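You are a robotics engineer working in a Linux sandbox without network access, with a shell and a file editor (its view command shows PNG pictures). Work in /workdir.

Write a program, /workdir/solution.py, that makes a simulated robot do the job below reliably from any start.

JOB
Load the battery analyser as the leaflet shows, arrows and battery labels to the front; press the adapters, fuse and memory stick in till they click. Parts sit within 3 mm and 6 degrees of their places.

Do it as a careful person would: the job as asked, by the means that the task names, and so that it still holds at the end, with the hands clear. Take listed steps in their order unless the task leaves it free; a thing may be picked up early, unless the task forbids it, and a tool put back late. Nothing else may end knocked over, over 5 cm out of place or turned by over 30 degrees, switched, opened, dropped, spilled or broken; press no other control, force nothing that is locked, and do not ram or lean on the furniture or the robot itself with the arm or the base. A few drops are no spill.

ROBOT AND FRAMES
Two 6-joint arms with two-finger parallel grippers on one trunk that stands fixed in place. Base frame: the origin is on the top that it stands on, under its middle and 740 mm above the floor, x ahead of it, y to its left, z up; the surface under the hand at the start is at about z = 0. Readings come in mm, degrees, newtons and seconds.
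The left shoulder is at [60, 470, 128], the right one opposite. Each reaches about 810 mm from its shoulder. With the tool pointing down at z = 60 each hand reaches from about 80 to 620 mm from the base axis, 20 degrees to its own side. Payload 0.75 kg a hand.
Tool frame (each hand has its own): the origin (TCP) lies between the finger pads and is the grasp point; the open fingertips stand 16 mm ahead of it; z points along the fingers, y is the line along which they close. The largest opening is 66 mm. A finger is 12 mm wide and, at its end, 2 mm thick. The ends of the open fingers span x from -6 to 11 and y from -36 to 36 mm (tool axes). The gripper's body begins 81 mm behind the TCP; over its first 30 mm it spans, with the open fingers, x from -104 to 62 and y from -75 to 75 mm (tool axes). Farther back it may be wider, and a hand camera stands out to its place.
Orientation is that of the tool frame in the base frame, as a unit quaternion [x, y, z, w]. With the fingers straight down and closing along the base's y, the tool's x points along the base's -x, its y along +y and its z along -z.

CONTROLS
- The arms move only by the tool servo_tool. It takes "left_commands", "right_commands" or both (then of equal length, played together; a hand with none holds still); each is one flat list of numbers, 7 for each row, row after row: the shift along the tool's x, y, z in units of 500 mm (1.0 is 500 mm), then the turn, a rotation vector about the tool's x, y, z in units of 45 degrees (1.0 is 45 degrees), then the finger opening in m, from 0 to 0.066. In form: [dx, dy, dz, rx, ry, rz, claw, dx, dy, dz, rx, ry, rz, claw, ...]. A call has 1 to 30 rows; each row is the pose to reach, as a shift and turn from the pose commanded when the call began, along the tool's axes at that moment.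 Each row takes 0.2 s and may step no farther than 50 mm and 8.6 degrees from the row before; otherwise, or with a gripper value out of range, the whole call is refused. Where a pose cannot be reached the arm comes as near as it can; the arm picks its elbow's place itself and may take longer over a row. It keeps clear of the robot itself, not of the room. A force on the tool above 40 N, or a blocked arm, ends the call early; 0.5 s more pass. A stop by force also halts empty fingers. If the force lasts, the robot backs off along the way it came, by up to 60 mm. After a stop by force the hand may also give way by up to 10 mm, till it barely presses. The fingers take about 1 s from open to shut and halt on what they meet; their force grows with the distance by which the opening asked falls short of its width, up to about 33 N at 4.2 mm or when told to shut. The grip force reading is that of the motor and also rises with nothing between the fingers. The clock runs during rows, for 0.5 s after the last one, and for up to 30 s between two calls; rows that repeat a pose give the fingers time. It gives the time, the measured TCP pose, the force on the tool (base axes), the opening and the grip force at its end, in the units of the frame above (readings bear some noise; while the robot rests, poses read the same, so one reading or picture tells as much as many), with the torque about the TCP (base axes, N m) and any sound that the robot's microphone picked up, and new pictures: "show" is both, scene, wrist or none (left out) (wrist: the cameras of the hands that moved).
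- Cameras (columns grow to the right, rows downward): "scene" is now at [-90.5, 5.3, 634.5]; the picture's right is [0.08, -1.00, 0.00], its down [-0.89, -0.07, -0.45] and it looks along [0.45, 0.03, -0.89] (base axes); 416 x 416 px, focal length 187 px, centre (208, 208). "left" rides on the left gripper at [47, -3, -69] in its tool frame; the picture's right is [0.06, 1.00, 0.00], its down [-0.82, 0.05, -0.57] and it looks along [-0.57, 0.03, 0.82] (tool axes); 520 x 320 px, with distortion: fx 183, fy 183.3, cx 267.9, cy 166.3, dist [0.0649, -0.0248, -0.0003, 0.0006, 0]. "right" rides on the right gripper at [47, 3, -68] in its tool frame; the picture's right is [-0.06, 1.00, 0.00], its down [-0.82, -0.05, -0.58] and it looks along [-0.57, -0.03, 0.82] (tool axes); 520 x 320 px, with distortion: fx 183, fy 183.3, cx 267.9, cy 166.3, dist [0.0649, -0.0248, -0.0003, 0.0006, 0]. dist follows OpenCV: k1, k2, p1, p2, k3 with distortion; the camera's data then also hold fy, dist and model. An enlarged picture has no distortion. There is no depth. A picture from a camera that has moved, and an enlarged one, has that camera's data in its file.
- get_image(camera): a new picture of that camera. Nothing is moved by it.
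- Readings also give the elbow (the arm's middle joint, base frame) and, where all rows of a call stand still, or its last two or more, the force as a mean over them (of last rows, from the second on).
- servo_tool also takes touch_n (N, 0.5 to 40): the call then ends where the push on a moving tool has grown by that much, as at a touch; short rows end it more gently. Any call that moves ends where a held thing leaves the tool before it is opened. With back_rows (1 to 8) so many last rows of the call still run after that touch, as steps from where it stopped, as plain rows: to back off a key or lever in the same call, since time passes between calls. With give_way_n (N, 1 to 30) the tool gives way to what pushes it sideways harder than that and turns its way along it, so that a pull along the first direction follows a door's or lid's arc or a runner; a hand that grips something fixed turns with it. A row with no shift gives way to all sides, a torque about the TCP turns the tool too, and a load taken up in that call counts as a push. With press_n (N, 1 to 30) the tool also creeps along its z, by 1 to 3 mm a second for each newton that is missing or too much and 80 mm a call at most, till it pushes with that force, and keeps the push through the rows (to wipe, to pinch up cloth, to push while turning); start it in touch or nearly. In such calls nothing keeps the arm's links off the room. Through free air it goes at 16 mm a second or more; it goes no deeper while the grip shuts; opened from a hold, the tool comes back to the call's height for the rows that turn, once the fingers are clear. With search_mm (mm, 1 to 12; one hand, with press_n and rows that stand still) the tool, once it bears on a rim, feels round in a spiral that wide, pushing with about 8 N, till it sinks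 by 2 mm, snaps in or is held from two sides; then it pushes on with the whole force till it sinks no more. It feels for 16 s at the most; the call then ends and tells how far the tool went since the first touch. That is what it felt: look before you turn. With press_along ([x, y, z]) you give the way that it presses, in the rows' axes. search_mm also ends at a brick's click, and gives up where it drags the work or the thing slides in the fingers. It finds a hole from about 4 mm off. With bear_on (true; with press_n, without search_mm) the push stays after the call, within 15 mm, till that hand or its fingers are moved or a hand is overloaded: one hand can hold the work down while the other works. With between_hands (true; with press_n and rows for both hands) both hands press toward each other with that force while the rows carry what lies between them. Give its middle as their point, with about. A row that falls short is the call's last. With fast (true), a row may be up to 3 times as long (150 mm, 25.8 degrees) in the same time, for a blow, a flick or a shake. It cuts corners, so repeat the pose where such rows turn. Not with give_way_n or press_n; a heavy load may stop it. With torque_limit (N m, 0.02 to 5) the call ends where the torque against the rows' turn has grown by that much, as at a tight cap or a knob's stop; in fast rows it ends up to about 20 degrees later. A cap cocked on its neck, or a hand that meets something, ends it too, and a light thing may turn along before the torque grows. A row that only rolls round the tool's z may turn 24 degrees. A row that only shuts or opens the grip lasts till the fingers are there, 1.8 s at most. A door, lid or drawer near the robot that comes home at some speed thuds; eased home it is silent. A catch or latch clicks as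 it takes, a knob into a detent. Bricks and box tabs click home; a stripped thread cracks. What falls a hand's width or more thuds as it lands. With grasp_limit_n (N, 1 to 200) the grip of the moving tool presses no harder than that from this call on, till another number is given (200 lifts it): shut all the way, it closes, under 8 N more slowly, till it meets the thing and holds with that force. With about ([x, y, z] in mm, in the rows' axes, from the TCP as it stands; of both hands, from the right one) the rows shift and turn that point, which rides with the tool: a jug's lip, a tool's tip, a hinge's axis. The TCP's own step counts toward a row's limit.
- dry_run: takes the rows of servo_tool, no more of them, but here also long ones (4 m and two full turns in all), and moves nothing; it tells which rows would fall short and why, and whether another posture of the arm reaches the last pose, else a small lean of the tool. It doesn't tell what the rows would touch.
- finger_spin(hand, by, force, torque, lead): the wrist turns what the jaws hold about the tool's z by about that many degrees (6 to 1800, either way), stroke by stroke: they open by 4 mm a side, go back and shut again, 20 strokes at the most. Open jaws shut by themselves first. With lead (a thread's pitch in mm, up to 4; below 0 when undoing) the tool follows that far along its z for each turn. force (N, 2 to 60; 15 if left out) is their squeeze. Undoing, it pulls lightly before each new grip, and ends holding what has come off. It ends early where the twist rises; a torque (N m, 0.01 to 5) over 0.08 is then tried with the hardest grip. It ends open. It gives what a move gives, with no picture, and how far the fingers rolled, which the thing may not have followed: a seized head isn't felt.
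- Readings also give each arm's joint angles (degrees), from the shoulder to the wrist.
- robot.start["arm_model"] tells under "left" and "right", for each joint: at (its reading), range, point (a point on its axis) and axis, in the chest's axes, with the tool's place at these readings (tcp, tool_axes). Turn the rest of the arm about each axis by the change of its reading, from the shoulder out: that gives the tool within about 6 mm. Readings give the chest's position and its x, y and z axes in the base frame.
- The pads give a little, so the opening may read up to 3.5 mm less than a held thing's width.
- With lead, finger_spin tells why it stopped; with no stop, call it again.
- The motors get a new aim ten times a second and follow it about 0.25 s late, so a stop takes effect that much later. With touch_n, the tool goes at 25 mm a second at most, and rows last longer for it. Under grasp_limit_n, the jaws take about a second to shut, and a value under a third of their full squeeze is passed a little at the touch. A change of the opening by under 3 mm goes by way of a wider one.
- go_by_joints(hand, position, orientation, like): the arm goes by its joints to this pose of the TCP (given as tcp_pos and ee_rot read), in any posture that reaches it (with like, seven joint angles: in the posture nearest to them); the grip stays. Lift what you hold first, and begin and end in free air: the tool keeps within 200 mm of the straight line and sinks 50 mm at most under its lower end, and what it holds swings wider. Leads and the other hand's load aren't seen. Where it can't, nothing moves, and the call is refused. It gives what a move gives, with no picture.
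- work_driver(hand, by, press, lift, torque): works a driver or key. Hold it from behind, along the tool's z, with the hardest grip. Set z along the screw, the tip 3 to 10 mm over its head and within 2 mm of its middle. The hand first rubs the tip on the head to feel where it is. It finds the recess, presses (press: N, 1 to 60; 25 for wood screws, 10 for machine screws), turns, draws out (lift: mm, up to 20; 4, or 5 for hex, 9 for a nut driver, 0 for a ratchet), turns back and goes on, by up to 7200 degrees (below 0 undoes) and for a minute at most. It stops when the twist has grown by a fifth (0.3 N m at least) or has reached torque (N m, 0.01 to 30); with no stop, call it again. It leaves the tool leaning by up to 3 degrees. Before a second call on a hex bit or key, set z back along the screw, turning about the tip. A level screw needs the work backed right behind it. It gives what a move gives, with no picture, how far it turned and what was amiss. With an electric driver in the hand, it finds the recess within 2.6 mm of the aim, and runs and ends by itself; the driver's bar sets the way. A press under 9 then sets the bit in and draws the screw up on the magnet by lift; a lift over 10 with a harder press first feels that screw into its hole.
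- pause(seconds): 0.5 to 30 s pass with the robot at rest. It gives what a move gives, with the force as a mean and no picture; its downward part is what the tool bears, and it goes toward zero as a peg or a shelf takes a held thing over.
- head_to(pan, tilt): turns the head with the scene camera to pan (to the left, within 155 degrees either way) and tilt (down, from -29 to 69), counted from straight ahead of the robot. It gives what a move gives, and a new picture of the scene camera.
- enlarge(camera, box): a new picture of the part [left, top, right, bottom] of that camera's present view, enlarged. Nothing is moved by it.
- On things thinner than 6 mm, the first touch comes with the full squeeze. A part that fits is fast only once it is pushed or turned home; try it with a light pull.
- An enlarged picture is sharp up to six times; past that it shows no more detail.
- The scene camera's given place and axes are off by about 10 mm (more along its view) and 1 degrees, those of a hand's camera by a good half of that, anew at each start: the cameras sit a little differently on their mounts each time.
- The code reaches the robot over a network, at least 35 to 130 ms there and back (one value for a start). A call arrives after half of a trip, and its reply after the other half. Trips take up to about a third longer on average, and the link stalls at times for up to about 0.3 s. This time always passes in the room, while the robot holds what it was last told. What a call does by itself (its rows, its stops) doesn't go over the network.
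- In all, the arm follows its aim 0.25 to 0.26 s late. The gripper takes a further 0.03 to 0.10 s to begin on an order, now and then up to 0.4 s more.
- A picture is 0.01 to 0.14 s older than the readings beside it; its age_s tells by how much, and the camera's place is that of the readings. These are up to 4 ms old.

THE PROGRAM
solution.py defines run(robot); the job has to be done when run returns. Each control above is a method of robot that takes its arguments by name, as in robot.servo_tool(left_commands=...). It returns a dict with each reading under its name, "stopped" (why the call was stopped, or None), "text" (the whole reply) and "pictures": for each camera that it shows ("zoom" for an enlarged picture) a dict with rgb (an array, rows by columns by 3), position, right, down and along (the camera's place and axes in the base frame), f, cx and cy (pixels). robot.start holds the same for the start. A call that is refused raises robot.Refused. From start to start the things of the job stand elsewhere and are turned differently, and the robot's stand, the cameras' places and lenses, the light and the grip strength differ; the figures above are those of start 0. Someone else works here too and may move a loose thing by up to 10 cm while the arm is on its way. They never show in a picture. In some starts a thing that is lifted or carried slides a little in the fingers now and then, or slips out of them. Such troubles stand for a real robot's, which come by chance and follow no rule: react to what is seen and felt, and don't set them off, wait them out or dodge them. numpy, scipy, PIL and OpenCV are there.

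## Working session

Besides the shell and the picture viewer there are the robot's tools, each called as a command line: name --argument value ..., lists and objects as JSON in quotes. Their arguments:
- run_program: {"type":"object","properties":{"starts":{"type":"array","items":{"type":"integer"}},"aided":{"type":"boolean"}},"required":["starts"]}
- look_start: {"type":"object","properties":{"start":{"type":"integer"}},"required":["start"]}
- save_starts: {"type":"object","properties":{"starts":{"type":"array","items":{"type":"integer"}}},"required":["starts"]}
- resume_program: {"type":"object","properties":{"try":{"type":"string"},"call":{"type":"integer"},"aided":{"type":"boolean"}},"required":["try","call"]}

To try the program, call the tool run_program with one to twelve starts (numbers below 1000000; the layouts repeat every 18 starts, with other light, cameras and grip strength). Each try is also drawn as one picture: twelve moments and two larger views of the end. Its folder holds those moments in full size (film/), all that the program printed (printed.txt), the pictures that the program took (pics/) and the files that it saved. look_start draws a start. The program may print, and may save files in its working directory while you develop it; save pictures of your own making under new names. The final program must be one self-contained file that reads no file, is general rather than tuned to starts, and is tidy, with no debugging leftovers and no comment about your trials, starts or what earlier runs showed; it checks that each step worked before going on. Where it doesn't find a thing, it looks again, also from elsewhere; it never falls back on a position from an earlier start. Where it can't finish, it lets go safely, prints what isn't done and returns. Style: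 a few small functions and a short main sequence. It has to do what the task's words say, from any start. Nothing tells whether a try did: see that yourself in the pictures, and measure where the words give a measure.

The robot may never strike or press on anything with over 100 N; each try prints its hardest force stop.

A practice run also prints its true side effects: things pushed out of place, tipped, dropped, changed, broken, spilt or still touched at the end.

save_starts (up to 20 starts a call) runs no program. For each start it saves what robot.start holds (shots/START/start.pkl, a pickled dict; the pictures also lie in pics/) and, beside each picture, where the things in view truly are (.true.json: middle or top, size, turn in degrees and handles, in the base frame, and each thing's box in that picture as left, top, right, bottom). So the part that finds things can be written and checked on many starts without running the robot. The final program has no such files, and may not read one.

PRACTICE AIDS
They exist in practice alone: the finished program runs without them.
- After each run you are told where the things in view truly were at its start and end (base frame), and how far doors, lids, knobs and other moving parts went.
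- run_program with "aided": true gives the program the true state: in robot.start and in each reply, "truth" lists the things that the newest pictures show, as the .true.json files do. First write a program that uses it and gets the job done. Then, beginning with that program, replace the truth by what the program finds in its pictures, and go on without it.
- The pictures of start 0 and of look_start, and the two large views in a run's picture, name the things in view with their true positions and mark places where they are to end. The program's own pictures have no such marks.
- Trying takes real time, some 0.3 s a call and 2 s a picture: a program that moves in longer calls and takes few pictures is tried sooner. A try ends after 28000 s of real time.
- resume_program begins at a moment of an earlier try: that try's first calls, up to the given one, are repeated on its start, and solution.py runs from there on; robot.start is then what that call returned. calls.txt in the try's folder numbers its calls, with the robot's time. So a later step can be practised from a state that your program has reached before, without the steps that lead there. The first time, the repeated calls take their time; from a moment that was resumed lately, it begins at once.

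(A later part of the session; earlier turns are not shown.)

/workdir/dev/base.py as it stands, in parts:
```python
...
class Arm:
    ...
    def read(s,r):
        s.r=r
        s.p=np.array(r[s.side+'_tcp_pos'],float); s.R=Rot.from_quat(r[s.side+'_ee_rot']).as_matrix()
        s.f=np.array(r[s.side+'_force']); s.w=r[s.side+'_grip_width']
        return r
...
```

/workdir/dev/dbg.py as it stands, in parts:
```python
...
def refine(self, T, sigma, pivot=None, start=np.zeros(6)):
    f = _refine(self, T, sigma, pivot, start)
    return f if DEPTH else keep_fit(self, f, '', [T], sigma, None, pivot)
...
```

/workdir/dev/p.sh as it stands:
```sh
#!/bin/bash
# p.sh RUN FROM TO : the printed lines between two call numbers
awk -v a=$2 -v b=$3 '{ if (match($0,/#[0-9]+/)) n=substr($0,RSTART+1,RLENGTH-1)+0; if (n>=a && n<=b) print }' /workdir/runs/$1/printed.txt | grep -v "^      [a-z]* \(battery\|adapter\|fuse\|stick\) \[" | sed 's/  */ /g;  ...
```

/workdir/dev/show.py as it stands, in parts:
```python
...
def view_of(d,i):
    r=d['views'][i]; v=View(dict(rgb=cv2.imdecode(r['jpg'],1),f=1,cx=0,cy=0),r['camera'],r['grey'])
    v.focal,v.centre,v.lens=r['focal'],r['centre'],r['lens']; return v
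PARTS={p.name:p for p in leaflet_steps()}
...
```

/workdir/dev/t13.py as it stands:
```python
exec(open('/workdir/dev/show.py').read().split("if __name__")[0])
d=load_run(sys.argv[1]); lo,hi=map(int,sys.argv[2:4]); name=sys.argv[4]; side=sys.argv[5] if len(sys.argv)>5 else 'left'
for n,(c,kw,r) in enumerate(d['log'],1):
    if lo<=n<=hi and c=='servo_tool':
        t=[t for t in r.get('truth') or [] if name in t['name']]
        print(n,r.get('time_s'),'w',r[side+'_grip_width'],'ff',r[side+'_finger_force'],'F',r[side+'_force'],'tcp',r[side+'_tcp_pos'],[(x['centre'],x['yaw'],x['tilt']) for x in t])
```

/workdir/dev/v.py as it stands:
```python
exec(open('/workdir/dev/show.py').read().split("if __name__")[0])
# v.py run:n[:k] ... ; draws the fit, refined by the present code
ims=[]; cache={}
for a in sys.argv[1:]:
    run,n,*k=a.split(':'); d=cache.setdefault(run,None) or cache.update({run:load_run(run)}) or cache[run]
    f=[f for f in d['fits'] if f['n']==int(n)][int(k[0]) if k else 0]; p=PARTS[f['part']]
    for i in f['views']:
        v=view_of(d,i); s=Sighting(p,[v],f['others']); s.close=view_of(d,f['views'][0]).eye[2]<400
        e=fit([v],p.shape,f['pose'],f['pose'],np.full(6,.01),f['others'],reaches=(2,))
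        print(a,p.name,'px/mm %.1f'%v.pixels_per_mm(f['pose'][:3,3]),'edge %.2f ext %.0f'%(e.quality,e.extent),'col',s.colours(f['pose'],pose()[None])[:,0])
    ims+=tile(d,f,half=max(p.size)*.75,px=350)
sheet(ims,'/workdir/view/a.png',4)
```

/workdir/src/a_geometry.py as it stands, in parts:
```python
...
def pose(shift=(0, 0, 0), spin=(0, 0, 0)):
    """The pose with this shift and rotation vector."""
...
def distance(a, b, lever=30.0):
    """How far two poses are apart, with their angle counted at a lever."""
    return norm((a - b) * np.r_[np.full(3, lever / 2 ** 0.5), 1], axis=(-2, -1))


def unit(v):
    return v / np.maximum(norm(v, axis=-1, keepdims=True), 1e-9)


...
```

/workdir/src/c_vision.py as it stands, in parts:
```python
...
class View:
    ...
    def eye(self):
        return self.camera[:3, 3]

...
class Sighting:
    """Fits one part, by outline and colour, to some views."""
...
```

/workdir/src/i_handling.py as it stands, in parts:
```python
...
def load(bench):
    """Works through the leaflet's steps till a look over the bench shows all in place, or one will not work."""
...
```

```bash
cd /workdir && dev/p.sh 017_start17 30 460 190 | grep -v "settle\|part at" | cut -c1-200
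```

```text
#30 calibrate right a0.92 a0.93 a0.84 a0.87 [-155.4 -471.4 127.7 0.6 0.4 -0.1 -1.9 0.5 -0.9] [49.2 5.1 -69.5 -26.5 -29.1 90.2]
#39 t=57 survey .69/43 .79/59 .77/36 .83/49 .02/19 .73/16 b.88/83 b.88/84 .81/49 .80/49 .69/84 .88/84 b.88/89 b.88/89 .87/52 .86/52 .69/89 .88/89 b.82/92 b.84/92 .88/54 .88/54 .63/93 .87/93 
#39 t=57 PLAN blue adapter left w 40.0 z [0.04, -0.08, -1.0] -> [-22. 112.5 60. 0. 0. 0. ] z [-0.0, 0.09, -1.0] q [-72. 13. 101. 4. 69. 16.]
 #42 look_at a0.77 .96/175 b.96/175 .94/95 .94/95 .72/170 [73.3 209.1 24.5 -1.6 2. -167.4] true [73. 210. 22. -167.] tilt 0
 #46 look_at a0.00 .84/179 [73.7 208.3 24.8 -0.8 1.4 -167.5] true [73. 210. 22. -167.] tilt 0
#50 t=97 PLAN blue adapter left w 39.8 z [0.0, -0.07, -1.0] -> [-22. 112.5 60. 0. 0. 0. ] z [-0.0, 0.09, -1.0] q [-73. 13. 101. 5. 68. 15.]
 #57 in_hand a0.75 .67/225 b.67/225 .52/144 .52/144 .51/225 [-22. 111.8 98.2 -1.1 2.2 -0.2] true [-22. 111. 98. 0.] tilt 1 w 38.8
 #63 in_hand a0.78 .64/217 b.64/217 [-22.1 112.8 88.1 0.1 0.6 -0. ] true [-22. 112. 88. 0.] tilt 2 w 38.8
 #64 left {'press_n': 5} F [-0.3, 0.4, 6.9] w 38.8 []
 #65 left {'press_n': 20} F [-4.2, 5.6, 22.0] w 38.8 ['heard: snap']
 #66 left {'press_n': 1} F [-1.1, 6.3, -2.1] w 38.8 []
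 #70 look_at a0.75 .90/155 [-22. 112.6 73.6 -1.5 -0.3 -0.1] true [-22. 112. 74. 0.] tilt 1
#72 t=128 PLAN red adapter left w 40.0 z [0.0, 0.02, -1.0] -> [-22. 37.5 60. 0. 0. 0. ] z [-0.0, -0.0, -1.0] q [-75. 23. 85. 4. 71. 13.]
 #76 look_at a0.00 1.02/197 b1.02/197 .96/105 .96/105 .79/197 [-22.4 291.2 23.8 1.1 0. 160.9] true [-23. 292. 22. 161.] tilt 0
 #80 look_at a0.00 1.00/200 [-21.7 291. 24.2 1. 0.3 160.9] true [-23. 292. 22. 161.] tilt 0
#84 t=148 PLAN red adapter left w 39.9 z [-0.02, 0.0, -1.0] -> [-22. 37.5 60. 0. 0. 0. ] z [-0.0, -0.0, -1.0] q [-75. 22. 85. 4. 70. 13.]
 #92 in_hand a0.77 .70/217 b.70/217 .63/124 .63/124 .55/217 [-23.7 36.2 99. 0.5 -0.1 -0.2] true [-23. 35. 99. 0.] tilt 1 w 38.9
 #98 in_hand a0.76 .73/229 b.73/229 [-22.5 37.6 88.7 -0.6 0.5 -0. ] true [-22. 37. 89. 0.] tilt 0 w 38.9
 #99 left {'press_n': 5} F [-0.8, 1.5, 9.2] w 38.9 []
 #100 left {'press_n': 20} F [-1.3, 5.3, 22.7] w 38.9 ['heard: snap']
 #101 left {'press_n': 1} F [-2.0, 9.6, 0.0] w 38.9 []
 #105 look_at a0.78 .89/176 [-22.3 37.9 73.3 -0.7 -0.1 -0.1] true [-22. 37. 74. 0.] tilt 0
#107 t=176 PLAN yellow adapter left w 40.0 z [0.05, 0.03, -1.0] -> [-22. -37.5 60. 0. 0. 0. ] z [-0.0, -0.09, -1.0] q [-76. 34. 66. 2. 74. 13.]
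 #110 look_at a0.00 .94/183 b.94/183 .90/106 .90/106 .71/183 [-147.3 151.9 19.8 7. -4.6 -114.1] true [-147. 152. 18. -115.] tilt 8
 #114 look_at a0.00 .90/188 [-147.1 152. 19.5 7.1 -4.5 -114.1] true [-147. 152. 18. -115.] tilt 8
#118 t=194 PLAN yellow adapter left w 39.8 z [0.04, 0.04, -1.0] -> [-22. -37.5 60. 0. 0. 0. ] z [-0.0, -0.09, -1.0] q [-77. 34. 67. 2. 73. 12.]
 #125 in_hand a0.85 .59/216 b.59/216 .68/138 .56/138 .56/216 [-21.3 -39.9 98.7 1.7 -1. 0.1] true [-21. -41. 99. 0.] tilt 2 w 38.8
 #133 in_hand a0.83 .79/206 b.79/206 [-22. -37.2 88.2 -0.1 -0.6 0.1] true [-22. -38. 89. 0.] tilt 0 w 38.8
 #134 left {'press_n': 5} F [-0.6, 2.4, 7.1] w 38.8 []
 #135 left {'press_n': 20} F [-1.6, 4.2, 21.8] w 38.8 ['heard: snap']
 #136 left {'press_n': 1} F [-4.4, 14.7, 1.4] w 38.8 []
 #140 look_at a0.79 .94/163 [-22.5 -37. 72.9 -0.9 -0.1 -0.1] true [-22. -37. 74. 0.] tilt 0
#140 t=222 PLAN grey adapter left w 40.0 z [-0.21, -0.33, -0.92] -> [-22. -112.5 60. 0. 0. 0. ] z [-0.0, -0.26, -0.97] q [-77. 44. 50. -1. 71. 12.]
 #144 look_at a0.58 .45/197 b.84/196 .69/111 .69/111 .65/196 [112.3 382.1 19.9 -10.8 -6.5 -57.1] true [108. 381. 20. -58.] tilt 12
#144 t=231 PLAN grey adapter left w 40.0 z [-0.21, -0.34, -0.92] -> [-22. -112.5 60. 0. 0. 0. ] z [-0.0, -0.26, -0.97] q [-78. 43. 50. -0. 70. 12.]
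 #147 look_at a0.57 .80/198 b.80/198 .69/112 .69/112 .62/198 [112.1 382.2 20.1 -10.7 -6.4 -57.4] true [108. 381. 20. -58.] tilt 12
 #151 look_at a0.56 .81/203 [111.6 382.8 20.4 -10.9 -6.8 -57.8] true [108. 381. 20. -58.] tilt 12
#155 t=244 PLAN grey adapter left w 40.2 z [-0.22, -0.34, -0.92] -> [-22. -112.5 60. 0. 0. 0. ] z [-0.0, -0.26, -0.97] q [-78. 43. 50. -0. 70. 11.]
 #162 in_hand a0.70 .84/230 b.84/230 .77/143 .78/143 .68/230 [-21.4 -112.5 102.9 0.2 0.3 -0.7] true [-21. -113. 102. -1.] tilt 0 w 39.2
 #168 in_hand a0.71 .85/230 b.85/230 [-22.4 -112.2 89.7 -0. -0.2 0.2] true [-22. -112. 89. 0.] tilt 0 w 39.2
 #169 left {'press_n': 5} F [-0.6, 2.9, 9.3] w 39.2 []
 #170 left {'press_n': 20} F [-2.4, 8.3, 22.3] w 39.2 ['heard: snap']
 #171 left {'press_n': 1} F [-4.5, 21.5, 3.0] w 39.2 []
 #175 look_at a0.79 .84/177 [-21.9 -111.6 74.1 0.6 0.3 0.3] true [-22. -112. 74. 1.] tilt 0
#175 t=272 PLAN white battery right w 6.0 z [0.0, 0.34, -0.94] -> [-22. 112.5 72. 0. 0. 0. ] z [0.0, 0.34, -0.94] q [75. 38. 54. 7. 68. -15.]
 #180 look_at a0.85 .91/50 [0.1 -235. 35.8 -0.1 0. -0.1] true [0. -235. 36. 0.] tilt 0
 #184 look_at a0.85 .95/56 [0.1 -234.8 35.9 0.2 -0. 0. ] true [0. -235. 36. 0.] tilt 0
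#189 t=298 PLAN white battery right w 6.0 z [-0.0, 0.34, -0.94] -> [-22. 112.5 72. 0. 0. 0. ] z [0.0, 0.34, -0.94] q [75. 37. 55. 7. 67. -15.]
 #196 in_hand a0.94 .57/86 b.58/86 [-21.5 110.6 127.9 -2. 0. -0.3] true [-21. 112. 130. 0.] tilt 2 w 5.0
 #203 in_hand a0.88 .55/90 b.55/90 [-21.9 110.4 119.3 -0.2 -0.1 -0. ] true [-22. 114. 122. 0.] tilt 0 w 5.0
 #208 in_hand a0.87 .61/93 b.62/93 [-22. 111.7 120.1 0.5 0.2 -0.2] true [-22. 116. 123. 0.] tilt 1 w 5.0
 #209 right {'press_n': 5} F [4.8, 15.3, 9.9] w 5.0 []
 #210 right {'press_n': 9, 'search_mm': 3} F [-0.1, -0.1, 16.2] w 5.0 ['the right tool went since the first touch: [-0.4, 0.1, -5.1]']
 #211 right {'press_n': 1} F [-3.4, -13.7, 1.1] w 5.0 []
 #216 look_at a0.92 .36/50 b.48/50 [-21. 111.8 99.9 0.2 -1.7 1.3] true [-21. 111. 103. 0.] tilt 62
#217 t=343 PLAN black battery right w 6.0 z [0.0, 0.09, -1.0] -> [-22. 37.5 72. 0. 0. 0. ] z [0.0, 0.09, -1.0] q [75. 33. 57. 2. 84. -14.]
 #220 look_at a0.94 .90/59 [-75. -319.8 40.7 0.3 -0.1 0.1] true [-75. -319. 41. 0.] tilt 0
 #224 look_at a0.95 .76/56 [-74.6 -319.8 40.5 0.2 -0. -0.8] true [-75. -319. 41. 0.] tilt 0
#228 t=360 PLAN black battery right w 5.8 z [0.0, 0.09, -1.0] -> [-22. 37.5 72. 0. 0. 0. ] z [0.0, 0.09, -1.0] q [74. 32. 60. 3. 83. -14.]
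 #235 in_hand a0.94 .69/104 b.72/103 [-23.2 40.4 134.4 1.2 -1.2 0.4] true [-21. 41. 137. 0.] tilt 0 w 4.8
 #244 in_hand a0.96 .66/108 b.69/108 [-21.5 37.4 125.2 0.1 -0.2 0.3] true [-20. 38. 128. 0.] tilt 2 w 4.8
 #245 right {'press_n': 5} F [4.0, 14.8, 9.4] w 4.8 []
 #246 right {'press_n': 1} F [3.0, 8.0, 2.8] w 4.8 []
 #250 look_at a0.94 .76/65 [-23.1 37.3 104.9 0.3 -1.4 0.1] true [-22. 38. 105. 0.] tilt 0
#251 t=388 PLAN green battery right w 6.0 z [0.0, 0.0, -1.0] -> [-22. -37.5 72. 0. 0. 0. ] z [0.0, 0.0, -1.0] q [72. 21. 79. 3. 79. -17.]
 #254 look_at a0.90 .93/31 [-0.2 -320.4 34.4 0.3 0.2 0.1] true [0. -319. 35. 0.] tilt 0
 #258 look_at a0.88 .90/39 [-0.2 -320.4 34.2 0.3 0.3 -0.4] true [0. -319. 35. 0.] tilt 0
#262 t=404 PLAN green battery right w 5.8 z [-0.01, -0.0, -1.0] -> [-22. -37.5 72. 0. 0. 0. ] z [0.0, 0.0, -1.0] q [72. 20. 81. 1. 78. -16.]
 #269 in_hand a0.87 .44/61 b.42/65 [-24.7 -34.7 132.2 0.1 -1.2 0. ] true [-23. -34. 134. 0.] tilt 0 w 4.8
 #276 in_hand a0.92 .39/63 b.43/62 [-22.4 -35.2 116.7 3.4 -1. 1.1] true [-21. -37. 121. 0.] tilt 2 w 4.8
 #281 in_hand a0.94 .45/62 b.46/70 [-22.9 -36.9 117.8 0.2 -0.6 -0.1] true [-21. -39. 122. -1.] tilt 5 w 4.8
 #289 in_hand a0.96 .45/62 b.50/59 [-22.1 -37.5 119. 0.1 0. 0. ] true [-20. -40. 125. -1.] tilt 5 w 4.8
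 #290 right {'press_n': 5} F [2.0, 6.2, 10.5] w 4.8 []
 #291 right {'press_n': 9, 'search_mm': 3} F [1.3, 6.0, 13.7] w 4.8 ['the right tool went since the first touch: [-0.7, 3.6, -6.7]']
 #292 right {'press_n': 1} F [-2.2, -5.2, 3.7] w 4.8 []
 #296 look_at a0.94 .71/41 [-23.2 -37.5 98.4 -0. -1.4 0.1] true [-22. -31. 100. 0.] tilt 58
#296 t=453 PLAN orange battery right w 6.0 z [0.0, 0.0, -1.0] -> [-22. -112.5 72. 0. 0. 0. ] z [0.0, 0.0, -1.0] q [68. 7. 99. 3. 74. -20.]
 #299 look_at a0.94 .97/52 [-75.2 -234.8 38. -0. -0.3 0. ] true [-75. -235. 39. 0.] tilt 0
 #303 look_at a0.94 .87/47 [-75.2 -235.3 37.5 0. -0. -0.2] true [-75. -235. 39. 0.] tilt 0
#307 t=468 PLAN orange battery right w 5.8 z [-0.0, 0.0, -1.0] -> [-22. -112.5 72. 0. 0. 0. ] z [0.0, 0.0, -1.0] q [69. 7. 99. 2. 73. -20.]
 #313 in_hand a0.88 .77/120 b.78/120 [-22. -112.6 132.9 -1.1 -0.5 0.2] true [-21. -112. 132. 0.] tilt 3 w 4.8
 #321 in_hand a0.90 .74/120 b.76/122 [-22.8 -112.3 122.4 0.2 -0.4 -0.2] true [-21. -112. 122. -1.] tilt 2 w 4.8
 #322 right {'press_n': 5} F [0.4, 1.8, 5.5] w 4.8 []
 #323 right {'press_n': 9, 'search_mm': 3} F [0.3, -10.8, 12.0] w 4.8 ['the right tool went since the first touch: [-3.1, 0.1, -1.5]']
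 #324 right {'press_n': 1} F [0.4, -9.9, 4.3] w 4.8 []
 #328 look_at a0.88 .89/41 [-22.9 -112.5 102.2 0.1 -1.2 -0.6] true [-22. -112. 103. 0.] tilt 0
#337 t=507 PLAN blade fuse right w 9.0 z [0.1, 0.0, -0.99] -> [-192.1 -176. 14.3 80.9 46.7 46.7] z [0.08, -0.04, -1.0] q [95. 2. 130. -3. 51. 130.]
 #341 look_at a0.00 .74/59 b.78/57 .25/50 .25/50 .78/57 [151.1 -306.8 15.3 64.5 70.1 73.3] true [153. -306. 15. -84.] tilt 90
 #345 look_at a0.00 .82/70 [151.1 -306.8 14.5 64.9 70.3 73.4] true [153. -306. 15. -84.] tilt 90
#360 t=537 PLAN blade fuse right w 8.7 z [0.13, -0.0, -0.99] -> [-192.1 -176. 14.3 80.9 46.7 46.7] z [0.08, -0.04, -1.0] q [96. 1. 130. -3. 51. 130.]
 #367 in_hand a0.86 .56/93 b.60/93 .13/76 .13/76 .60/93 [-178.7 -182.8 31.8 79.9 47.2 45.5] true [-177. -184. 29. 70.] tilt 92 w 7.7
 #374 in_hand a0.89 .67/94 b.69/94 [-180.7 -182.4 19.2 81.6 47.1 46.4] true [-178. -184. 16. 42.] tilt 93 w 7.7
 #379 look_at a0.91 .69/58 b.82/56 .18/47 .18/47 .83/55 [-179.7 -182.3 17. 78.4 44.9 47.3] true [-178. -184. 15. -120.] tilt 90
#384 t=564 PLAN blade fuse right w 9.0 z [-0.46, 0.27, -0.85] -> [48. -85. 60. 0. 0. 180.] z [0.0, 0.82, -0.57] q [46. 5. 132. 95. 33. -122.]
 #387 look_at a0.91 .19/49 b.34/41 .19/48 .19/48 .34/41 b.35/41 b.37/41 .16/50 .16/50 .37/41 .36/41 [-179.7 -182.3 17. 78.4 44.9 47.3] true [-178. -184. 15. -120.] tilt 90
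blade fuse: it is not where it was seen
#398 t=580 survey .50/55 .66/53 .59/54 .77/57 .22/50 .77/69 .12/42 .80/56 .47/23 .70/16 b.20/37 b.22/33 .20/37 .11/64 .11/65 .20/37 b.00/35 b.00/35 .00/35 .00/64 .00/63 .00/35 b.32/40 b.32/4
 green battery None
white battery: no grasp leads to its place
#434 t=580 survey .36/78 .65/53 .47/73 .77/57 .68/19 .77/69 .09/36 .80/56 .48/23 .70/16 b.28/58 b.29/58 .25/95 .27/96 .29/58 .28/59
 blue adapter None
 green battery None
blue adapter: it is not found
END calls 803 t 1416 cpu 332 setbacks ['#387 it is not where it was seen', '#425 no grasp leads to its place', '#452 it is not found', '#479 it is not found', '#506 it is not found', '#533 i
```

```bash
cd /workdir && dev/p.sh 017_start0 30 260 170 | grep -v "settle\|part at\|press_n"; echo; dev/p.sh 017_start0 470 610 170 | grep -v "settle\|part at"
```

```text
#30 calibrate right a0.46 a0.93 a0.80 a0.85 [-255.9 -478.4 127.9 -0.4 -0.2 0.2 4.1 -1.2 1.8] [40.9 -1.8 -61.8 -26.5 -28.9 89.6]
#39 t=56 survey .65/47 .77/65 .69/40 .81/54 .03/21 .67/17 b.79/112 b.79/112 .84/66 .83/66 .60/113 .70/110 b.87/101 b.87/101 .89/55 .88/55 .72/101 .87/101 b.68/90 b.82/91 
#41 t=56 PLAN blue adapter left w 40.0 z [0.01, 0.02, -1.0] -> [-22. 112.5 60. 0. 0. 0. ] z [0.0, 0.0, -1.0] q [-57. 18. 94. 3. 70. -148.]
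 #45 look_at a0.00 .15/182 b.50/182 .47/103 .47/103 .34/182 b.87/173 b.87/173 .76/94 .76/94 .64/173 .87/173 [-229.6 79.7 15.8 -0.8 0.2 167.9] true [-231. 75. 14. 167.] ti
#47 t=88 PLAN blue adapter left w 40.0 z [0.01, -0.0, -1.0] -> [-22. 112.5 60. 0. 0. 0. ] z [0.0, 0.0, -1.0] q [-57. 18. 94. 3. 70. -148.]
 #50 look_at a0.00 .80/182 b.80/182 .66/103 .66/103 .58/182 [-229.8 79.6 15.8 0.6 0.2 167.8] true [-231. 75. 14. 167.] tilt 0
 #54 look_at a0.00 .76/186 [-229.3 79.9 16.4 0. 0.6 167.6] true [-231. 75. 14. 167.] tilt 0
#59 t=105 PLAN blue adapter left w 39.9 z [0.0, -0.0, -1.0] -> [-22. 112.5 60. 0. 0. 0. ] z [0.0, 0.0, -1.0] q [-57. 18. 94. 3. 70. -148.]
 #66 in_hand a0.85 .70/258 b.70/258 .62/172 .62/172 .56/258 [-23.2 112.9 97.8 -0.6 -0.2 -0.2] true [-24. 114. 97. 0.] tilt 1 w 38.9
 #75 in_hand a0.91 .72/256 b.72/256 [-21.5 112.3 87.5 -0. 0. 0.1] true [-22. 113. 87. 0.] tilt 1 w 38.9
 #82 look_at a0.85 1.00/163 [-21.7 111.5 73.6 0. -0. 0.3] true [-22. 112. 74. 0.] tilt 0
#83 t=137 PLAN red adapter left w 40.0 z [0.04, -0.0, -1.0] -> [-22. 37.5 60. 0. 0. 0. ] z [-0.0, -0.0, -1.0] q [-62. 31. 72. 3. 78. 27.]
 #87 look_at a0.63 .96/195 b.96/195 .92/104 .92/104 .74/195 [-70.7 254.3 23.6 -0.2 -0. 49.6] true [-70. 253. 22. 50.] tilt 0
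 #91 look_at a0.85 .93/198 [-70.3 254.2 23.3 -0.4 0.1 49.6] true [-70. 253. 22. 50.] tilt 0
#96 t=158 PLAN red adapter left w 40.0 z [-0.01, -0.0, -1.0] -> [-22. 37.5 60. 0. 0. 0. ] z [-0.0, -0.0, -1.0] q [-62. 31. 71. 3. 79. 27.]
 #103 in_hand a0.82 .82/252 b.82/252 .76/158 .77/158 .66/252 [-23.4 36.2 104.6 -0.3 -0.2 0.1] true [-23. 36. 104. 0.] tilt 1 w 39.0
 #110 in_hand a0.76 .73/250 b.73/251 [-22.4 37.4 88.5 0.2 0.2 0. ] true [-22. 37. 88. 0.] tilt 1 w 39.0
 #117 look_at a0.82 .83/176 [-22.4 37.9 73. -0.2 -0.7 -0.1] true [-22. 37. 74. 0.] tilt 0
#127 t=183 PLAN yellow adapter left w 40.0 z [-0.1, -0.24, -0.96] -> [-22. -37.5 60. 0. 0. 0. ] z [0.0, -0.42, -0.91] q [-60. 29. 78. -14. 54. -144.]
 #131 look_at a0.00 1.05/166 b1.05/166 .98/90 .98/90 .78/166 [-122.4 356.5 24.2 6.1 -12.5 -52.3] true [-124. 356. 21. -52.] tilt 14
 #135 look_at a0.00 1.02/168 [-122.2 356.6 24.5 6. -12.4 -52.2] true [-124. 356. 21. -52.] tilt 14
yellow adapter: the left arm stays short of its aim
#150 t=207 survey .89/82 .91/93 .91/93 .86/84 .66/47 .78/65 .68/40 .81/54 .66/27 .70/17
#167 t=207 PLAN yellow adapter left w 58.0 z [0.28, -0.07, -0.96] -> [-22. -37.5 60. 0. 0. 0. ] z [0.09, 0.0, -1.0] q [-67. 46. 44. 7. 89. -68.]
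 #170 look_at a0.66 .34/187 b.92/186 .90/110 .90/110 .70/186 [-124.4 358.5 22.8 6. -12.8 -52.5] true [-124. 356. 21. -52.] tilt 14
 #174 look_at a0.76 .92/191 [-124.6 358.9 22.4 6. -12.7 -52.5] true [-124. 356. 21. -52.] tilt 14
#178 t=226 PLAN yellow adapter left w 58.1 z [0.28, -0.08, -0.96] -> [-22. -37.5 60. 0. 0. 0. ] z [0.09, 0.0, -1.0] q [-67. 46. 44. 7. 89. -68.]
 #184 in_hand a0.91 .66/347 b.66/347 .67/207 .67/207 .52/346 [-22.1 -36.7 95. 0.7 0.5 0.3] true [-21. -37. 96. 0.] tilt 1 w 57.1
 #194 in_hand a0.88 .84/345 b.84/345 [-21.9 -38.1 88. 0.2 -0.1 -0.2] true [-21. -38. 88. 0.] tilt 0 w 57.1
yellow adapter: the left arm stays short of its aim
#211 t=266 survey .90/82 .90/93 .88/76 .85/84 .67/47 .78/65 .68/40 .81/54 .66/27 .71/17
#211 t=266 PLAN grey adapter left w 40.0 z [-0.4, -0.06, -0.91] -> [-22. -112.5 60. 0. 0. 0. ] z [0.0, -0.42, -0.91] q [-65. 44. 53. -10. 62. -152.]
 #214 look_at a0.00 .99/175 b.99/175 .90/90 .90/90 .77/175 [-6.1 424.1 15.5 0.6 0.6 -79.4] true [-7. 424. 14. -79.] tilt 0
 #218 look_at a0.00 .92/177 [-6.4 424.1 15.3 0.1 0.7 -79.3] true [-7. 424. 14. -79.] tilt 0
#223 t=283 PLAN grey adapter left w 39.9 z [-0.43, -0.06, -0.9] -> [-22. -112.5 60. 0. 0. 0. ] z [0.0, -0.42, -0.91] q [-65. 44. 53. -10. 62. -152.]
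 #230 in_hand a0.83 .95/243 b.95/243 .89/145 .90/145 .78/243 [-20.1 -111. 101.4 0. -0.7 -0. ] true [-20. -112. 102. 0.] tilt 1 w 38.9
 #241 in_hand a0.85 .94/242 b.94/242 [-23.1 -112.1 89.2 0.3 -0.2 0.1] true [-23. -113. 89. 0.] tilt 1 w 38.9
 #251 in_hand a0.86 .95/246 b.95/246 [-22.6 -112.2 92.1 -0. -0.2 -0. ] true [-22. -113. 92. 0.] tilt 0 w 38.9
 #259 look_at a0.81 .92/175 [-22.1 -113.2 73.7 -1.2 -0.2 0.5] true [-22. -112. 74. 0.] tilt 0
#259 t=330 PLAN white battery right w 6.0 z [-0.0, 0.42, -0.91] -> [-22. 112.5 72. 0. 0. 0. ] z [-0.0, 0.42, -0.91] q [65. 44. 45. 7. 70. 151.]
END calls 644 t 733 cpu 142 setbacks ['#139 the left arm stays short of its aim', '#200 the left arm stays short of its aim'] not done []

#471 t=554 PLAN blade fuse right w 28.6 z [-0.46, 0.1, -0.88] -> [-180. -153. 0. 0. 0. 120.] z [-0.41, 0.71, -0.57] q [46. 9. 145. 81. 53. -148.]
 #474 look_at a0.00 .40/64 b.60/65 .15/67 .15/67 .60/65 b.55/69 b.50/58 .20/59 .20/59 .50/58 .52/58 [145.1 -333.4 1.2 6.9 79.2 1.1] true [147. -331. 5. -2.] tilt 90
#510 t=564 PLAN blade fuse right w 28.6 z [-0.33, 0.11, -0.94] -> [-330. -153. 0. 0. 0. 180.] z [-0.87, 0.0, -0.5] q [71. 24. 123. 53. 76. -148.]
 #513 look_at a0.00 .74/63 b.76/64 .17/64 .17/64 .76/64 [146. -333.6 1.5 3.3 76.7 1. ] true [147. -331. 5. -2.] tilt 90
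 #517 look_at a0.00 .77/59 [146.7 -333.4 2.5 2.8 76.8 1.4] true [147. -331. 5. -2.] tilt 90
#533 t=595 PLAN blade fuse right w 28.8 z [-0.29, 0.05, -0.96] -> [-330. -153. 0. 0. 0. 180.] z [-0.87, 0.0, -0.5] q [71. 24. 123. 53. 76. -148.]
 #540 in_hand a0.00 .52/87 b.79/98 .20/114 .20/114 .84/86 [-329.8 -152.8 30.8 -7.1 0.4 177.5] true [-328. -153. 34. 177.] tilt 12 w 27.8
 #546 in_hand a0.00 .74/85 b.79/97 [-328.6 -153. 17.3 -7.1 0.7 179.7] true [-328. -153. 21. 179.] tilt 8 w 27.8
 #551 look_at a0.00 .41/57 b.90/58 .14/63 .14/63 .90/58 [-330.8 -152. 9.6 -3.7 0.5 -179.1] true [-329. -152. 14. -179.] tilt 0
#553 t=623 PLAN blade fuse right w 9.0 z [-0.04, 0.0, -1.0] -> [48. -85. 60. 0. 0. 180.] z [0.0, 0.0, -1.0] q [53. 31. 71. -4. 79. -39.]
 #557 look_at a0.00 .60/40 b.71/40 .18/61 .18/61 .73/40 [-332.1 -151.3 11.7 -2.5 -0.8 -178. ] true [-329. -152. 14. -179.] tilt 0
 #561 look_at a0.00 .71/41 [-332.1 -151.6 12. -1.9 -0.5 -177.6] true [-329. -152. 14. -179.] tilt 0
#566 t=644 PLAN blade fuse right w 8.5 z [-0.02, -0.01, -1.0] -> [48. -85. 60. 0. 0. 180.] z [0.0, 0.0, -1.0] q [53. 31. 71. -4. 79. -39.]
 #574 in_hand a0.82 .59/77 b.60/77 .33/94 .33/94 .60/77 [49.5 -82.3 104.1 0.2 -2.1 -179.4] true [50. -82. 105. 180.] tilt 1 w 7.5
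 #580 in_hand a0.86 .59/79 b.60/80 [48.9 -85.7 89.1 0.6 -1.2 179.8] true [49. -85. 90. 179.] tilt 3 w 7.5
 #589 in_hand a0.86 .55/78 b.58/78 [48.1 -85.5 88.7 -0.2 -0.6 180. ] true [49. -84. 90. 180.] tilt 2 w 7.5
 #590 right {'press_n': 5} F [-1.8, -2.8, 8.4] w 7.5 []
 #591 right {'press_n': 20} F [-3.2, -2.7, 23.4] w 7.5 ['heard: snap']
 #592 right {'press_n': 1} F [-8.6, -8.0, 2.0] w 7.5 []
 #596 look_at a0.90 .84/40 [47.8 -85.8 74.5 0.2 -0.6 -180. ] true [48. -86. 74. 180.] tilt 1
#596 t=681 PLAN memory stick right w 9.0 z [0.0, 0.0, -1.0] -> [48. -135. 60. 0. 0. 0.] z [0.0, 0.0, -1.0] q [49. 23. 81. -4. 78. -43.]
 #599 look_at a0.81 .92/28 [75. -235.1 34.1 -0.5 0.2 -0.1] true [74. -235. 34. 0.] tilt 0
 #604 look_at a0.78 .97/35 [75.2 -235.2 33.9 -1.1 0.3 0.4] true [74. -235. 34. 0.] tilt 0
#608 t=696 PLAN memory stick right w 8.6 z [-0.01, -0.01, -1.0] -> [48. -135. 60. 0. 0. 0.] z [0.0, 0.0, -1.0] q [49. 22. 81. -5. 77. -43.]
```

View /workdir/runs/017_start17/film.png

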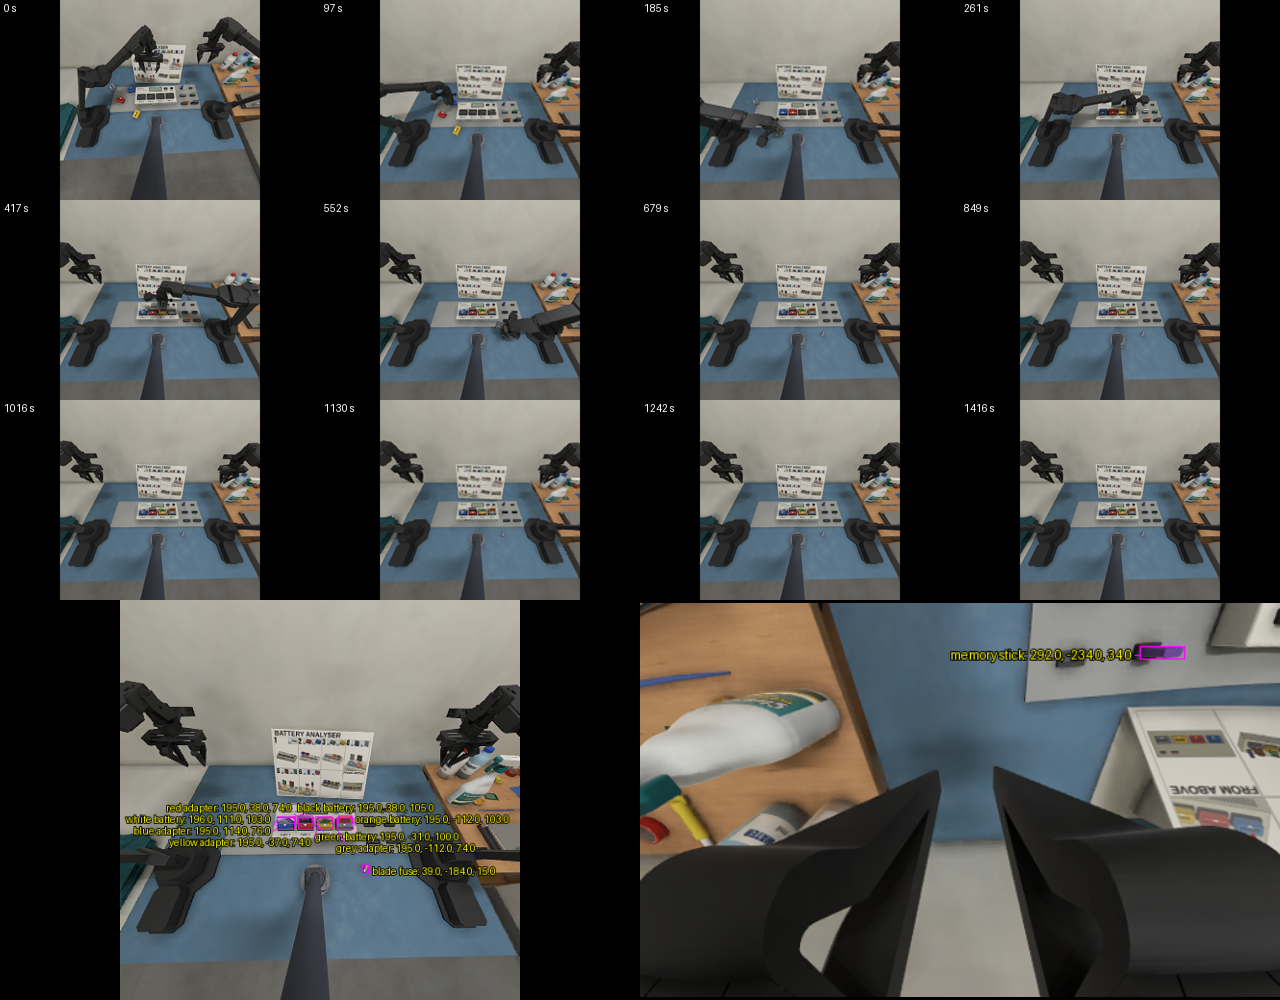

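```bash
cd /workdir && python3 dev/t13.py 017_start17 184 216 white right | sed 's/  */ /g' | cut -c1-170;  python3 dev/t13.py 017_start17 258 296 green right | cut -c1-170; python3 dev/t13.py 017_start17 60 800 blue right | awk '{print $1,$(NF-4),$(NF-3),$(NF-2),$(NF-1),$NF}' | uniq -f1 | head -20; python3 dev/v.py 017_start17:208 017_start17:216 017_start17:296 017_start17:289 017_start17:281
```

```text
185 291.5 w 19.8 ff 0.0 F [0.2, 0.0, 5.5] tcp [215.8, -241.0, 85.2] [([217.0, -235.0, 36.0], -90.0, 0)]
186 293.1 w 19.8 ff 0.0 F [1.8, 0.5, 6.1] tcp [217.2, -240.7, 85.5] [([217.0, -235.0, 36.0], -90.0, 0)]
187 294.9 w 19.8 ff 0.1 F [1.0, -0.3, 4.7] tcp [215.9, -234.6, 68.2] [([217.0, -235.0, 36.0], -90.0, 0)]
188 296.4 w 5.0 ff 29.7 F [2.5, 2.7, 5.8] tcp [216.9, -234.1, 68.3] [([217.0, -234.0, 36.0], -90.0, 0)]
189 298.4 w 5.0 ff 29.9 F [0.1, 1.7, -8.4] tcp [214.9, -234.0, 102.9] [([216.0, -235.0, 70.0], -90.0, 1)]
190 304.8 w 5.0 ff 29.9 F [-6.3, -21.6, -7.2] tcp [197.6, 113.0, 174.3] [([200.0, 112.0, 138.0], -91.0, 1)]
191 306.0 w 5.0 ff 29.8 F [-1.4, -6.8, -0.9] tcp [193.5, 114.7, 164.2] [([196.0, 113.0, 128.0], -90.0, 1)]
192 307.5 w 5.0 ff 29.8 F [5.5, 20.5, 1.6] tcp [194.0, 113.6, 166.9] [([196.0, 112.0, 130.0], -90.0, 2)]
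197 309.7 w 5.0 ff 29.9 F [7.2, 25.4, 3.6] tcp [193.4, 114.3, 160.0] [([195.0, 114.0, 123.0], -90.0, 1)]
198 311.2 w 5.0 ff 30.3 F [6.9, 25.0, 3.9] tcp [194.4, 114.5, 159.8] [([196.0, 114.0, 123.0], -90.0, 0)]
199 312.8 w 5.0 ff 29.9 F [5.4, 22.0, 1.7] tcp [193.5, 114.7, 158.2] [([195.0, 114.0, 122.0], -90.0, 0)]
204 315.3 w 5.0 ff 30.1 F [7.9, 26.1, 3.2] tcp [193.7, 116.2, 159.2] [([195.0, 116.0, 123.0], -90.0, 1)]
209 319.2 w 5.0 ff 30.0 F [4.8, 15.3, 9.9] tcp [194.3, 117.2, 152.1] [([196.0, 118.0, 115.0], -90.0, 2)]
210 336.2 w 5.0 ff 30.3 F [-0.1, -0.1, 16.2] tcp [194.2, 117.2, 147.0] [([195.0, 123.0, 113.0], -89.0, 15)]
211 337.8 w 5.0 ff 29.9 F [-3.4, -13.7, 1.1] tcp [194.1, 115.4, 146.8] [([196.0, 121.0, 113.0], -90.0, 14)]
212 339.6 w 19.5 ff 0.0 F [-0.2, -0.2, 0.2] tcp [194.3, 115.4, 146.9] [([196.0, 111.0, 103.0], -90.0, 62)]
213 341.5 w 19.5 ff 0.1 F [-0.1, 0.9, -7.6] tcp [194.4, 97.2, 164.0] [([196.0, 111.0, 103.0], -90.0, 62)]
214 342.9 w 19.5 ff 0.0 F [6.2, 21.4, 5.2] tcp [194.8, 96.3, 188.5] [([196.0, 111.0, 103.0], -90.0, 62)]
259 399.2 w 19.9 ff 0.0 F [0.1, 1.6, 6.3] tcp [214.7, -314.3, 81.6] [([217.0, -319.0, 35.0], -90.0, 0)]
260 401.0 w 19.9 ff 0.0 F [1.2, 0.7, 6.0] tcp [213.8, -314.7, 64.4] [([217.0, -319.0, 35.0], -90.0, 0)]
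261 402.4 w 4.8 ff 29.7 F [-0.4, -0.9, 4.5] tcp [213.9, -314.9, 63.7] [([217.0, -319.0, 35.0], -90.0, 0)]
262 404.4 w 4.8 ff 30.1 F [1.1, 0.4, -8.8] tcp [212.7, -314.0, 98.3] [([216.0, -319.0, 69.0], -91.0, 1)]
263 408.6 w 4.8 ff 30.1 F [-4.5, -13.9, -5.8] tcp [192.5, -33.9, 171.4] [([197.0, -37.0, 141.0], -90.0, 1)]
264 409.8 w 4.8 ff 29.9 F [-0.1, -1.0, 3.3] tcp [193.0, -31.5, 163.2] [([197.0, -35.0, 133.0], -90.0, 1)]
265 411.4 w 4.8 ff 30.1 F [-0.2, 1.9, 4.3] tcp [190.3, -30.7, 164.7] [([194.0, -34.0, 135.0], -90.0, 0)]
270 413.7 w 4.8 ff 29.6 F [-0.1, 2.2, 5.5] tcp [195.2, -32.7, 152.3] [([198.0, -36.0, 122.0], -90.0, 1)]
271 415.3 w 4.8 ff 29.8 F [0.9, 2.6, 4.3] tcp [194.1, -34.2, 150.5] [([197.0, -38.0, 121.0], -90.0, 1)]
272 416.8 w 4.8 ff 30.0 F [0.1, 1.2, 4.3] tcp [193.5, -33.4, 151.3] [([196.0, -37.0, 121.0], -90.0, 2)]
277 419.3 w 4.8 ff 30.3 F [0.8, 2.8, 5.3] tcp [194.2, -33.6, 153.1] [([196.0, -39.0, 123.0], -91.0, 4)]
282 421.9 w 4.8 ff 29.7 F [0.8, 2.2, 5.0] tcp [196.1, -34.4, 153.1] [([198.0, -40.0, 123.0], -90.0, 5)]
283 423.4 w 4.8 ff 30.1 F [1.3, 2.4, 5.9] tcp [195.5, -33.2, 154.6] [([197.0, -39.0, 125.0], -91.0, 5)]
284 425.0 w 4.8 ff 30.3 F [0.9, 3.4, 4.5] tcp [196.2, -34.1, 153.1] [([198.0, -40.0, 123.0], -91.0, 5)]
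285 426.6 w 4.8 ff 30.3 F [1.5, 2.5, 5.4] tcp [195.3, -34.4, 154.6] [([197.0, -40.0, 125.0], -91.0, 5)]
290 430.7 w 4.8 ff 29.9 F [2.0, 6.2, 10.5] tcp [195.2, -32.2, 142.5] [([197.0, -38.0, 113.0], -90.0, 7)]
291 447.5 w 4.8 ff 29.9 F [1.3, 6.0, 13.7] tcp [194.5, -28.7, 135.6] [([196.0, -40.0, 109.0], -89.0, 26)]
292 449.1 w 4.8 ff 30.0 F [-2.2, -5.2, 3.7] tcp [194.4, -29.5, 136.1] [([196.0, -41.0, 110.0], -89.0, 26)]
293 451.3 w 19.6 ff 0.1 F [-1.4, -4.2, -2.5] tcp [194.7, -29.5, 136.4] [([195.0, -31.0, 100.0], -90.0, 58)]
294 453.3 w 19.6 ff 0.1 F [-5.0, -13.0, -5.7] tcp [195.9, -29.6, 176.9] [([195.0, -31.0, 100.0], -90.0, 58)]
64 [([195.0, 113.0, 80.0], -90.0, 2)]
65 [([195.0, 113.0, 74.0], -90.0, 1)]
209 [([195.0, 113.0, 74.0], -90.0, 0)]
210 [([195.0, 114.0, 76.0], -90.0, 4)]
211 [([195.0, 114.0, 76.0], -90.0, 3)]
291 [([195.0, 113.0, 76.0], -90.0, 3)]
323 [([195.0, 114.0, 76.0], -90.0, 3)]
017_start17:208 white battery px/mm 2.9 edge 0.77 ext 86 col [0.8  0.16]
017_start17:208 white battery px/mm 1.6 edge 0.00 ext 7 col [0.35 0.01]
017_start17:216 white battery px/mm 2.1 edge 0.35 ext 50 col [0.92 0.49]
017_start17:296 green battery px/mm 2.1 edge 0.70 ext 41 col [0.73 0.01]
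017_start17:289 green battery px/mm 2.7 edge 0.64 ext 62 col [0.6 0. ]
017_start17:289 green battery px/mm 1.6 edge 0.00 ext 0 col [0. 0.]
017_start17:281 green battery px/mm 2.8 edge 0.63 ext 62 col [0.62 0.  ]
017_start17:281 green battery px/mm 1.6 edge 0.00 ext 0 col [0. 0.]
```

View /workdir/view/a.png

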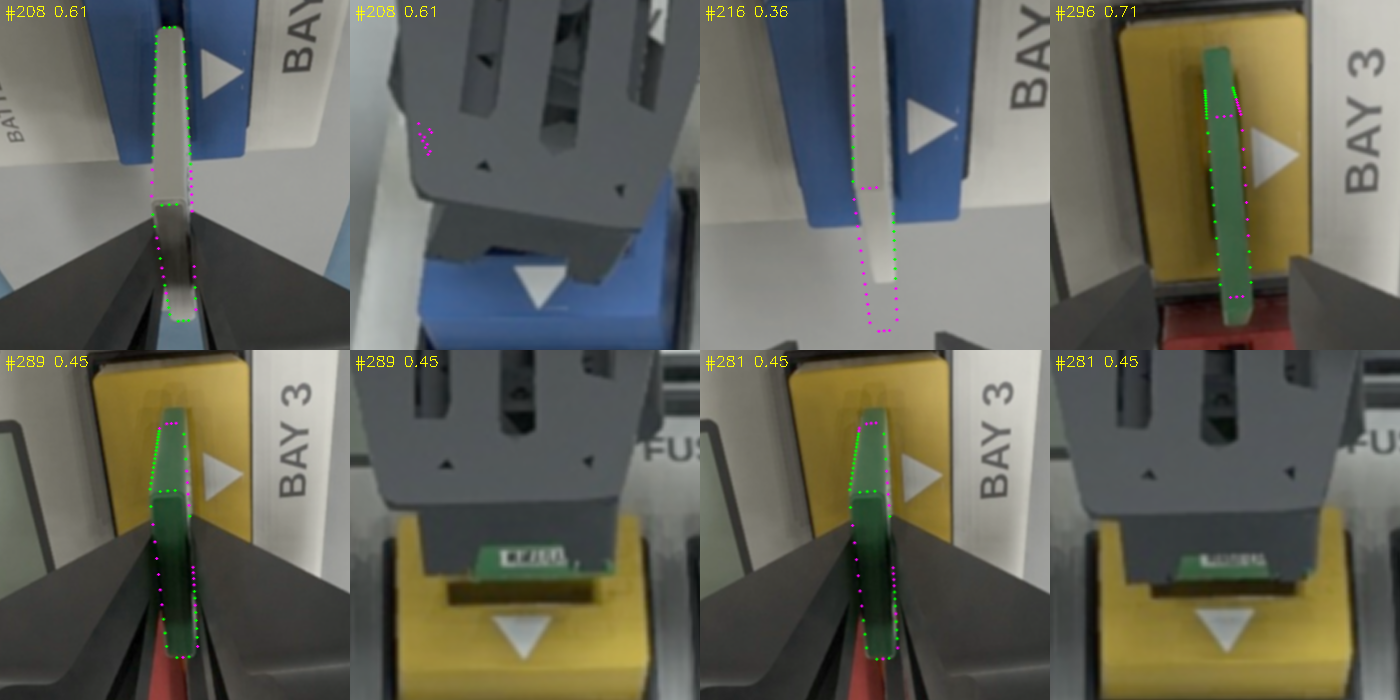

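```bash
cd /workdir && cat > dev/t19.py <<'E'
exec(open('/workdir/dev/show.py').read().split("if __name__")[0])
# wrist-only fits of batteries: error along and across the ray
rows={}
for run in sys.argv[1:]:
  for path in sorted(glob.glob(f'/workdir/runs/{run}*/data.pkl')):
    d=pickle.load(open(path,'rb')); seen=set()
    for f in d['fits']:
        p=PARTS[f['part']]
        if f['n'] in seen or f['truth'] is None or f['truth'][1]>2 or 'adapter' in p.name: continue
        v=view_of(d,f['views'][0])
        if v.eye[2]>400: continue
        seen.add(f['n']); T=f['truth'][0]@inv(p.middle); tr=f['truth'][0][:3,3]
        if distance(T,f['pose'])>7: continue
        a=Sighting(p,[v],f['others']).refine(T,np.array([4,4,4,1.5,1.5,1.5]))
        e=(a.pose@p.middle)[:3,3]-tr; ray=unit(tr-v.eye)
        kind='hand' if len(f['views'])>1 else 'seat' if tr[2]>65 else 'holder'
        rows.setdefault((p.name,kind),[]).append((e@ray,e@unit(np.cross(ray,X)),e[0],norm(tr-v.eye),a.quality))
for k in sorted(rows):
    r=np.array(rows[k]); print(k,len(r),'median',np.median(r,0).round(1),'sd',r.std(0)[:3].round(1))
E
python3 dev/t19.py 014 015 017
```

```text
('black battery', 'hand') 20 median [  0.9   0.4  -1.5 112.9   0.6] sd [1.1 0.9 0.6]
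('black battery', 'holder') 16 median [  0.8   0.1   0.  155.2   0.8] sd [1.5 0.5 0.4]
('black battery', 'seat') 6 median [  0.9   0.2  -0.9 153.4   0.7] sd [0.9 1.4 0.5]
('blade fuse', 'hand') 7 median [ -1.4   1.3  -0.3 110.3   0.6] sd [0.6 0.6 0.5]
('blade fuse', 'holder') 7 median [ -1.3  -0.2   0.6 124.1   0.9] sd [0.9 0.6 1. ]
('blade fuse', 'seat') 3 median [ -1.    0.4  -0.1 137.8   0.8] sd [0.4 0.5 0.1]
('green battery', 'hand') 12 median [  0.9   0.1  -1.  106.9   0.4] sd [1.  1.2 0.7]
('green battery', 'holder') 12 median [  1.6   1.2   0.2 138.8   0.9] sd [0.9 0.7 0.4]
('green battery', 'seat') 5 median [  1.4   1.3  -1.  148.8   0.7] sd [0.9 0.8 0.4]
('memory stick', 'hand') 11 median [  0.1   0.2   0.2 108.9   0.6] sd [0.9 0.5 0.6]
('memory stick', 'holder') 10 median [ -0.1   0.1   0.9 138.4   0.9] sd [0.9 0.1 0.4]
('memory stick', 'seat') 5 median [ -0.2   0.1  -0.  149.    0.8] sd [0.7 0.5 0.5]
('orange battery', 'hand') 15 median [  1.1   1.2  -1.  112.5   0.7] sd [1.1 0.6 0.9]
('orange battery', 'holder') 12 median [  1.7   0.8  -0.2 141.7   1. ] sd [0.7 0.4 0.4]
('orange battery', 'seat') 6 median [  1.5   1.3  -1.3 153.4   0.9] sd [1.1 0.3 0.7]
('white battery', 'hand') 32 median [  0.4   0.7  -0.2 108.6   0.7] sd [1.4 1.6 0.4]
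('white battery', 'holder') 20 median [  0.5   0.5   0.1 145.1   0.9] sd [0.6 0.5 0.2]
('white battery', 'seat') 6 median [  1.6   1.1  -0.5 150.9   0.9] sd [1.3 1.1 0.4]
```

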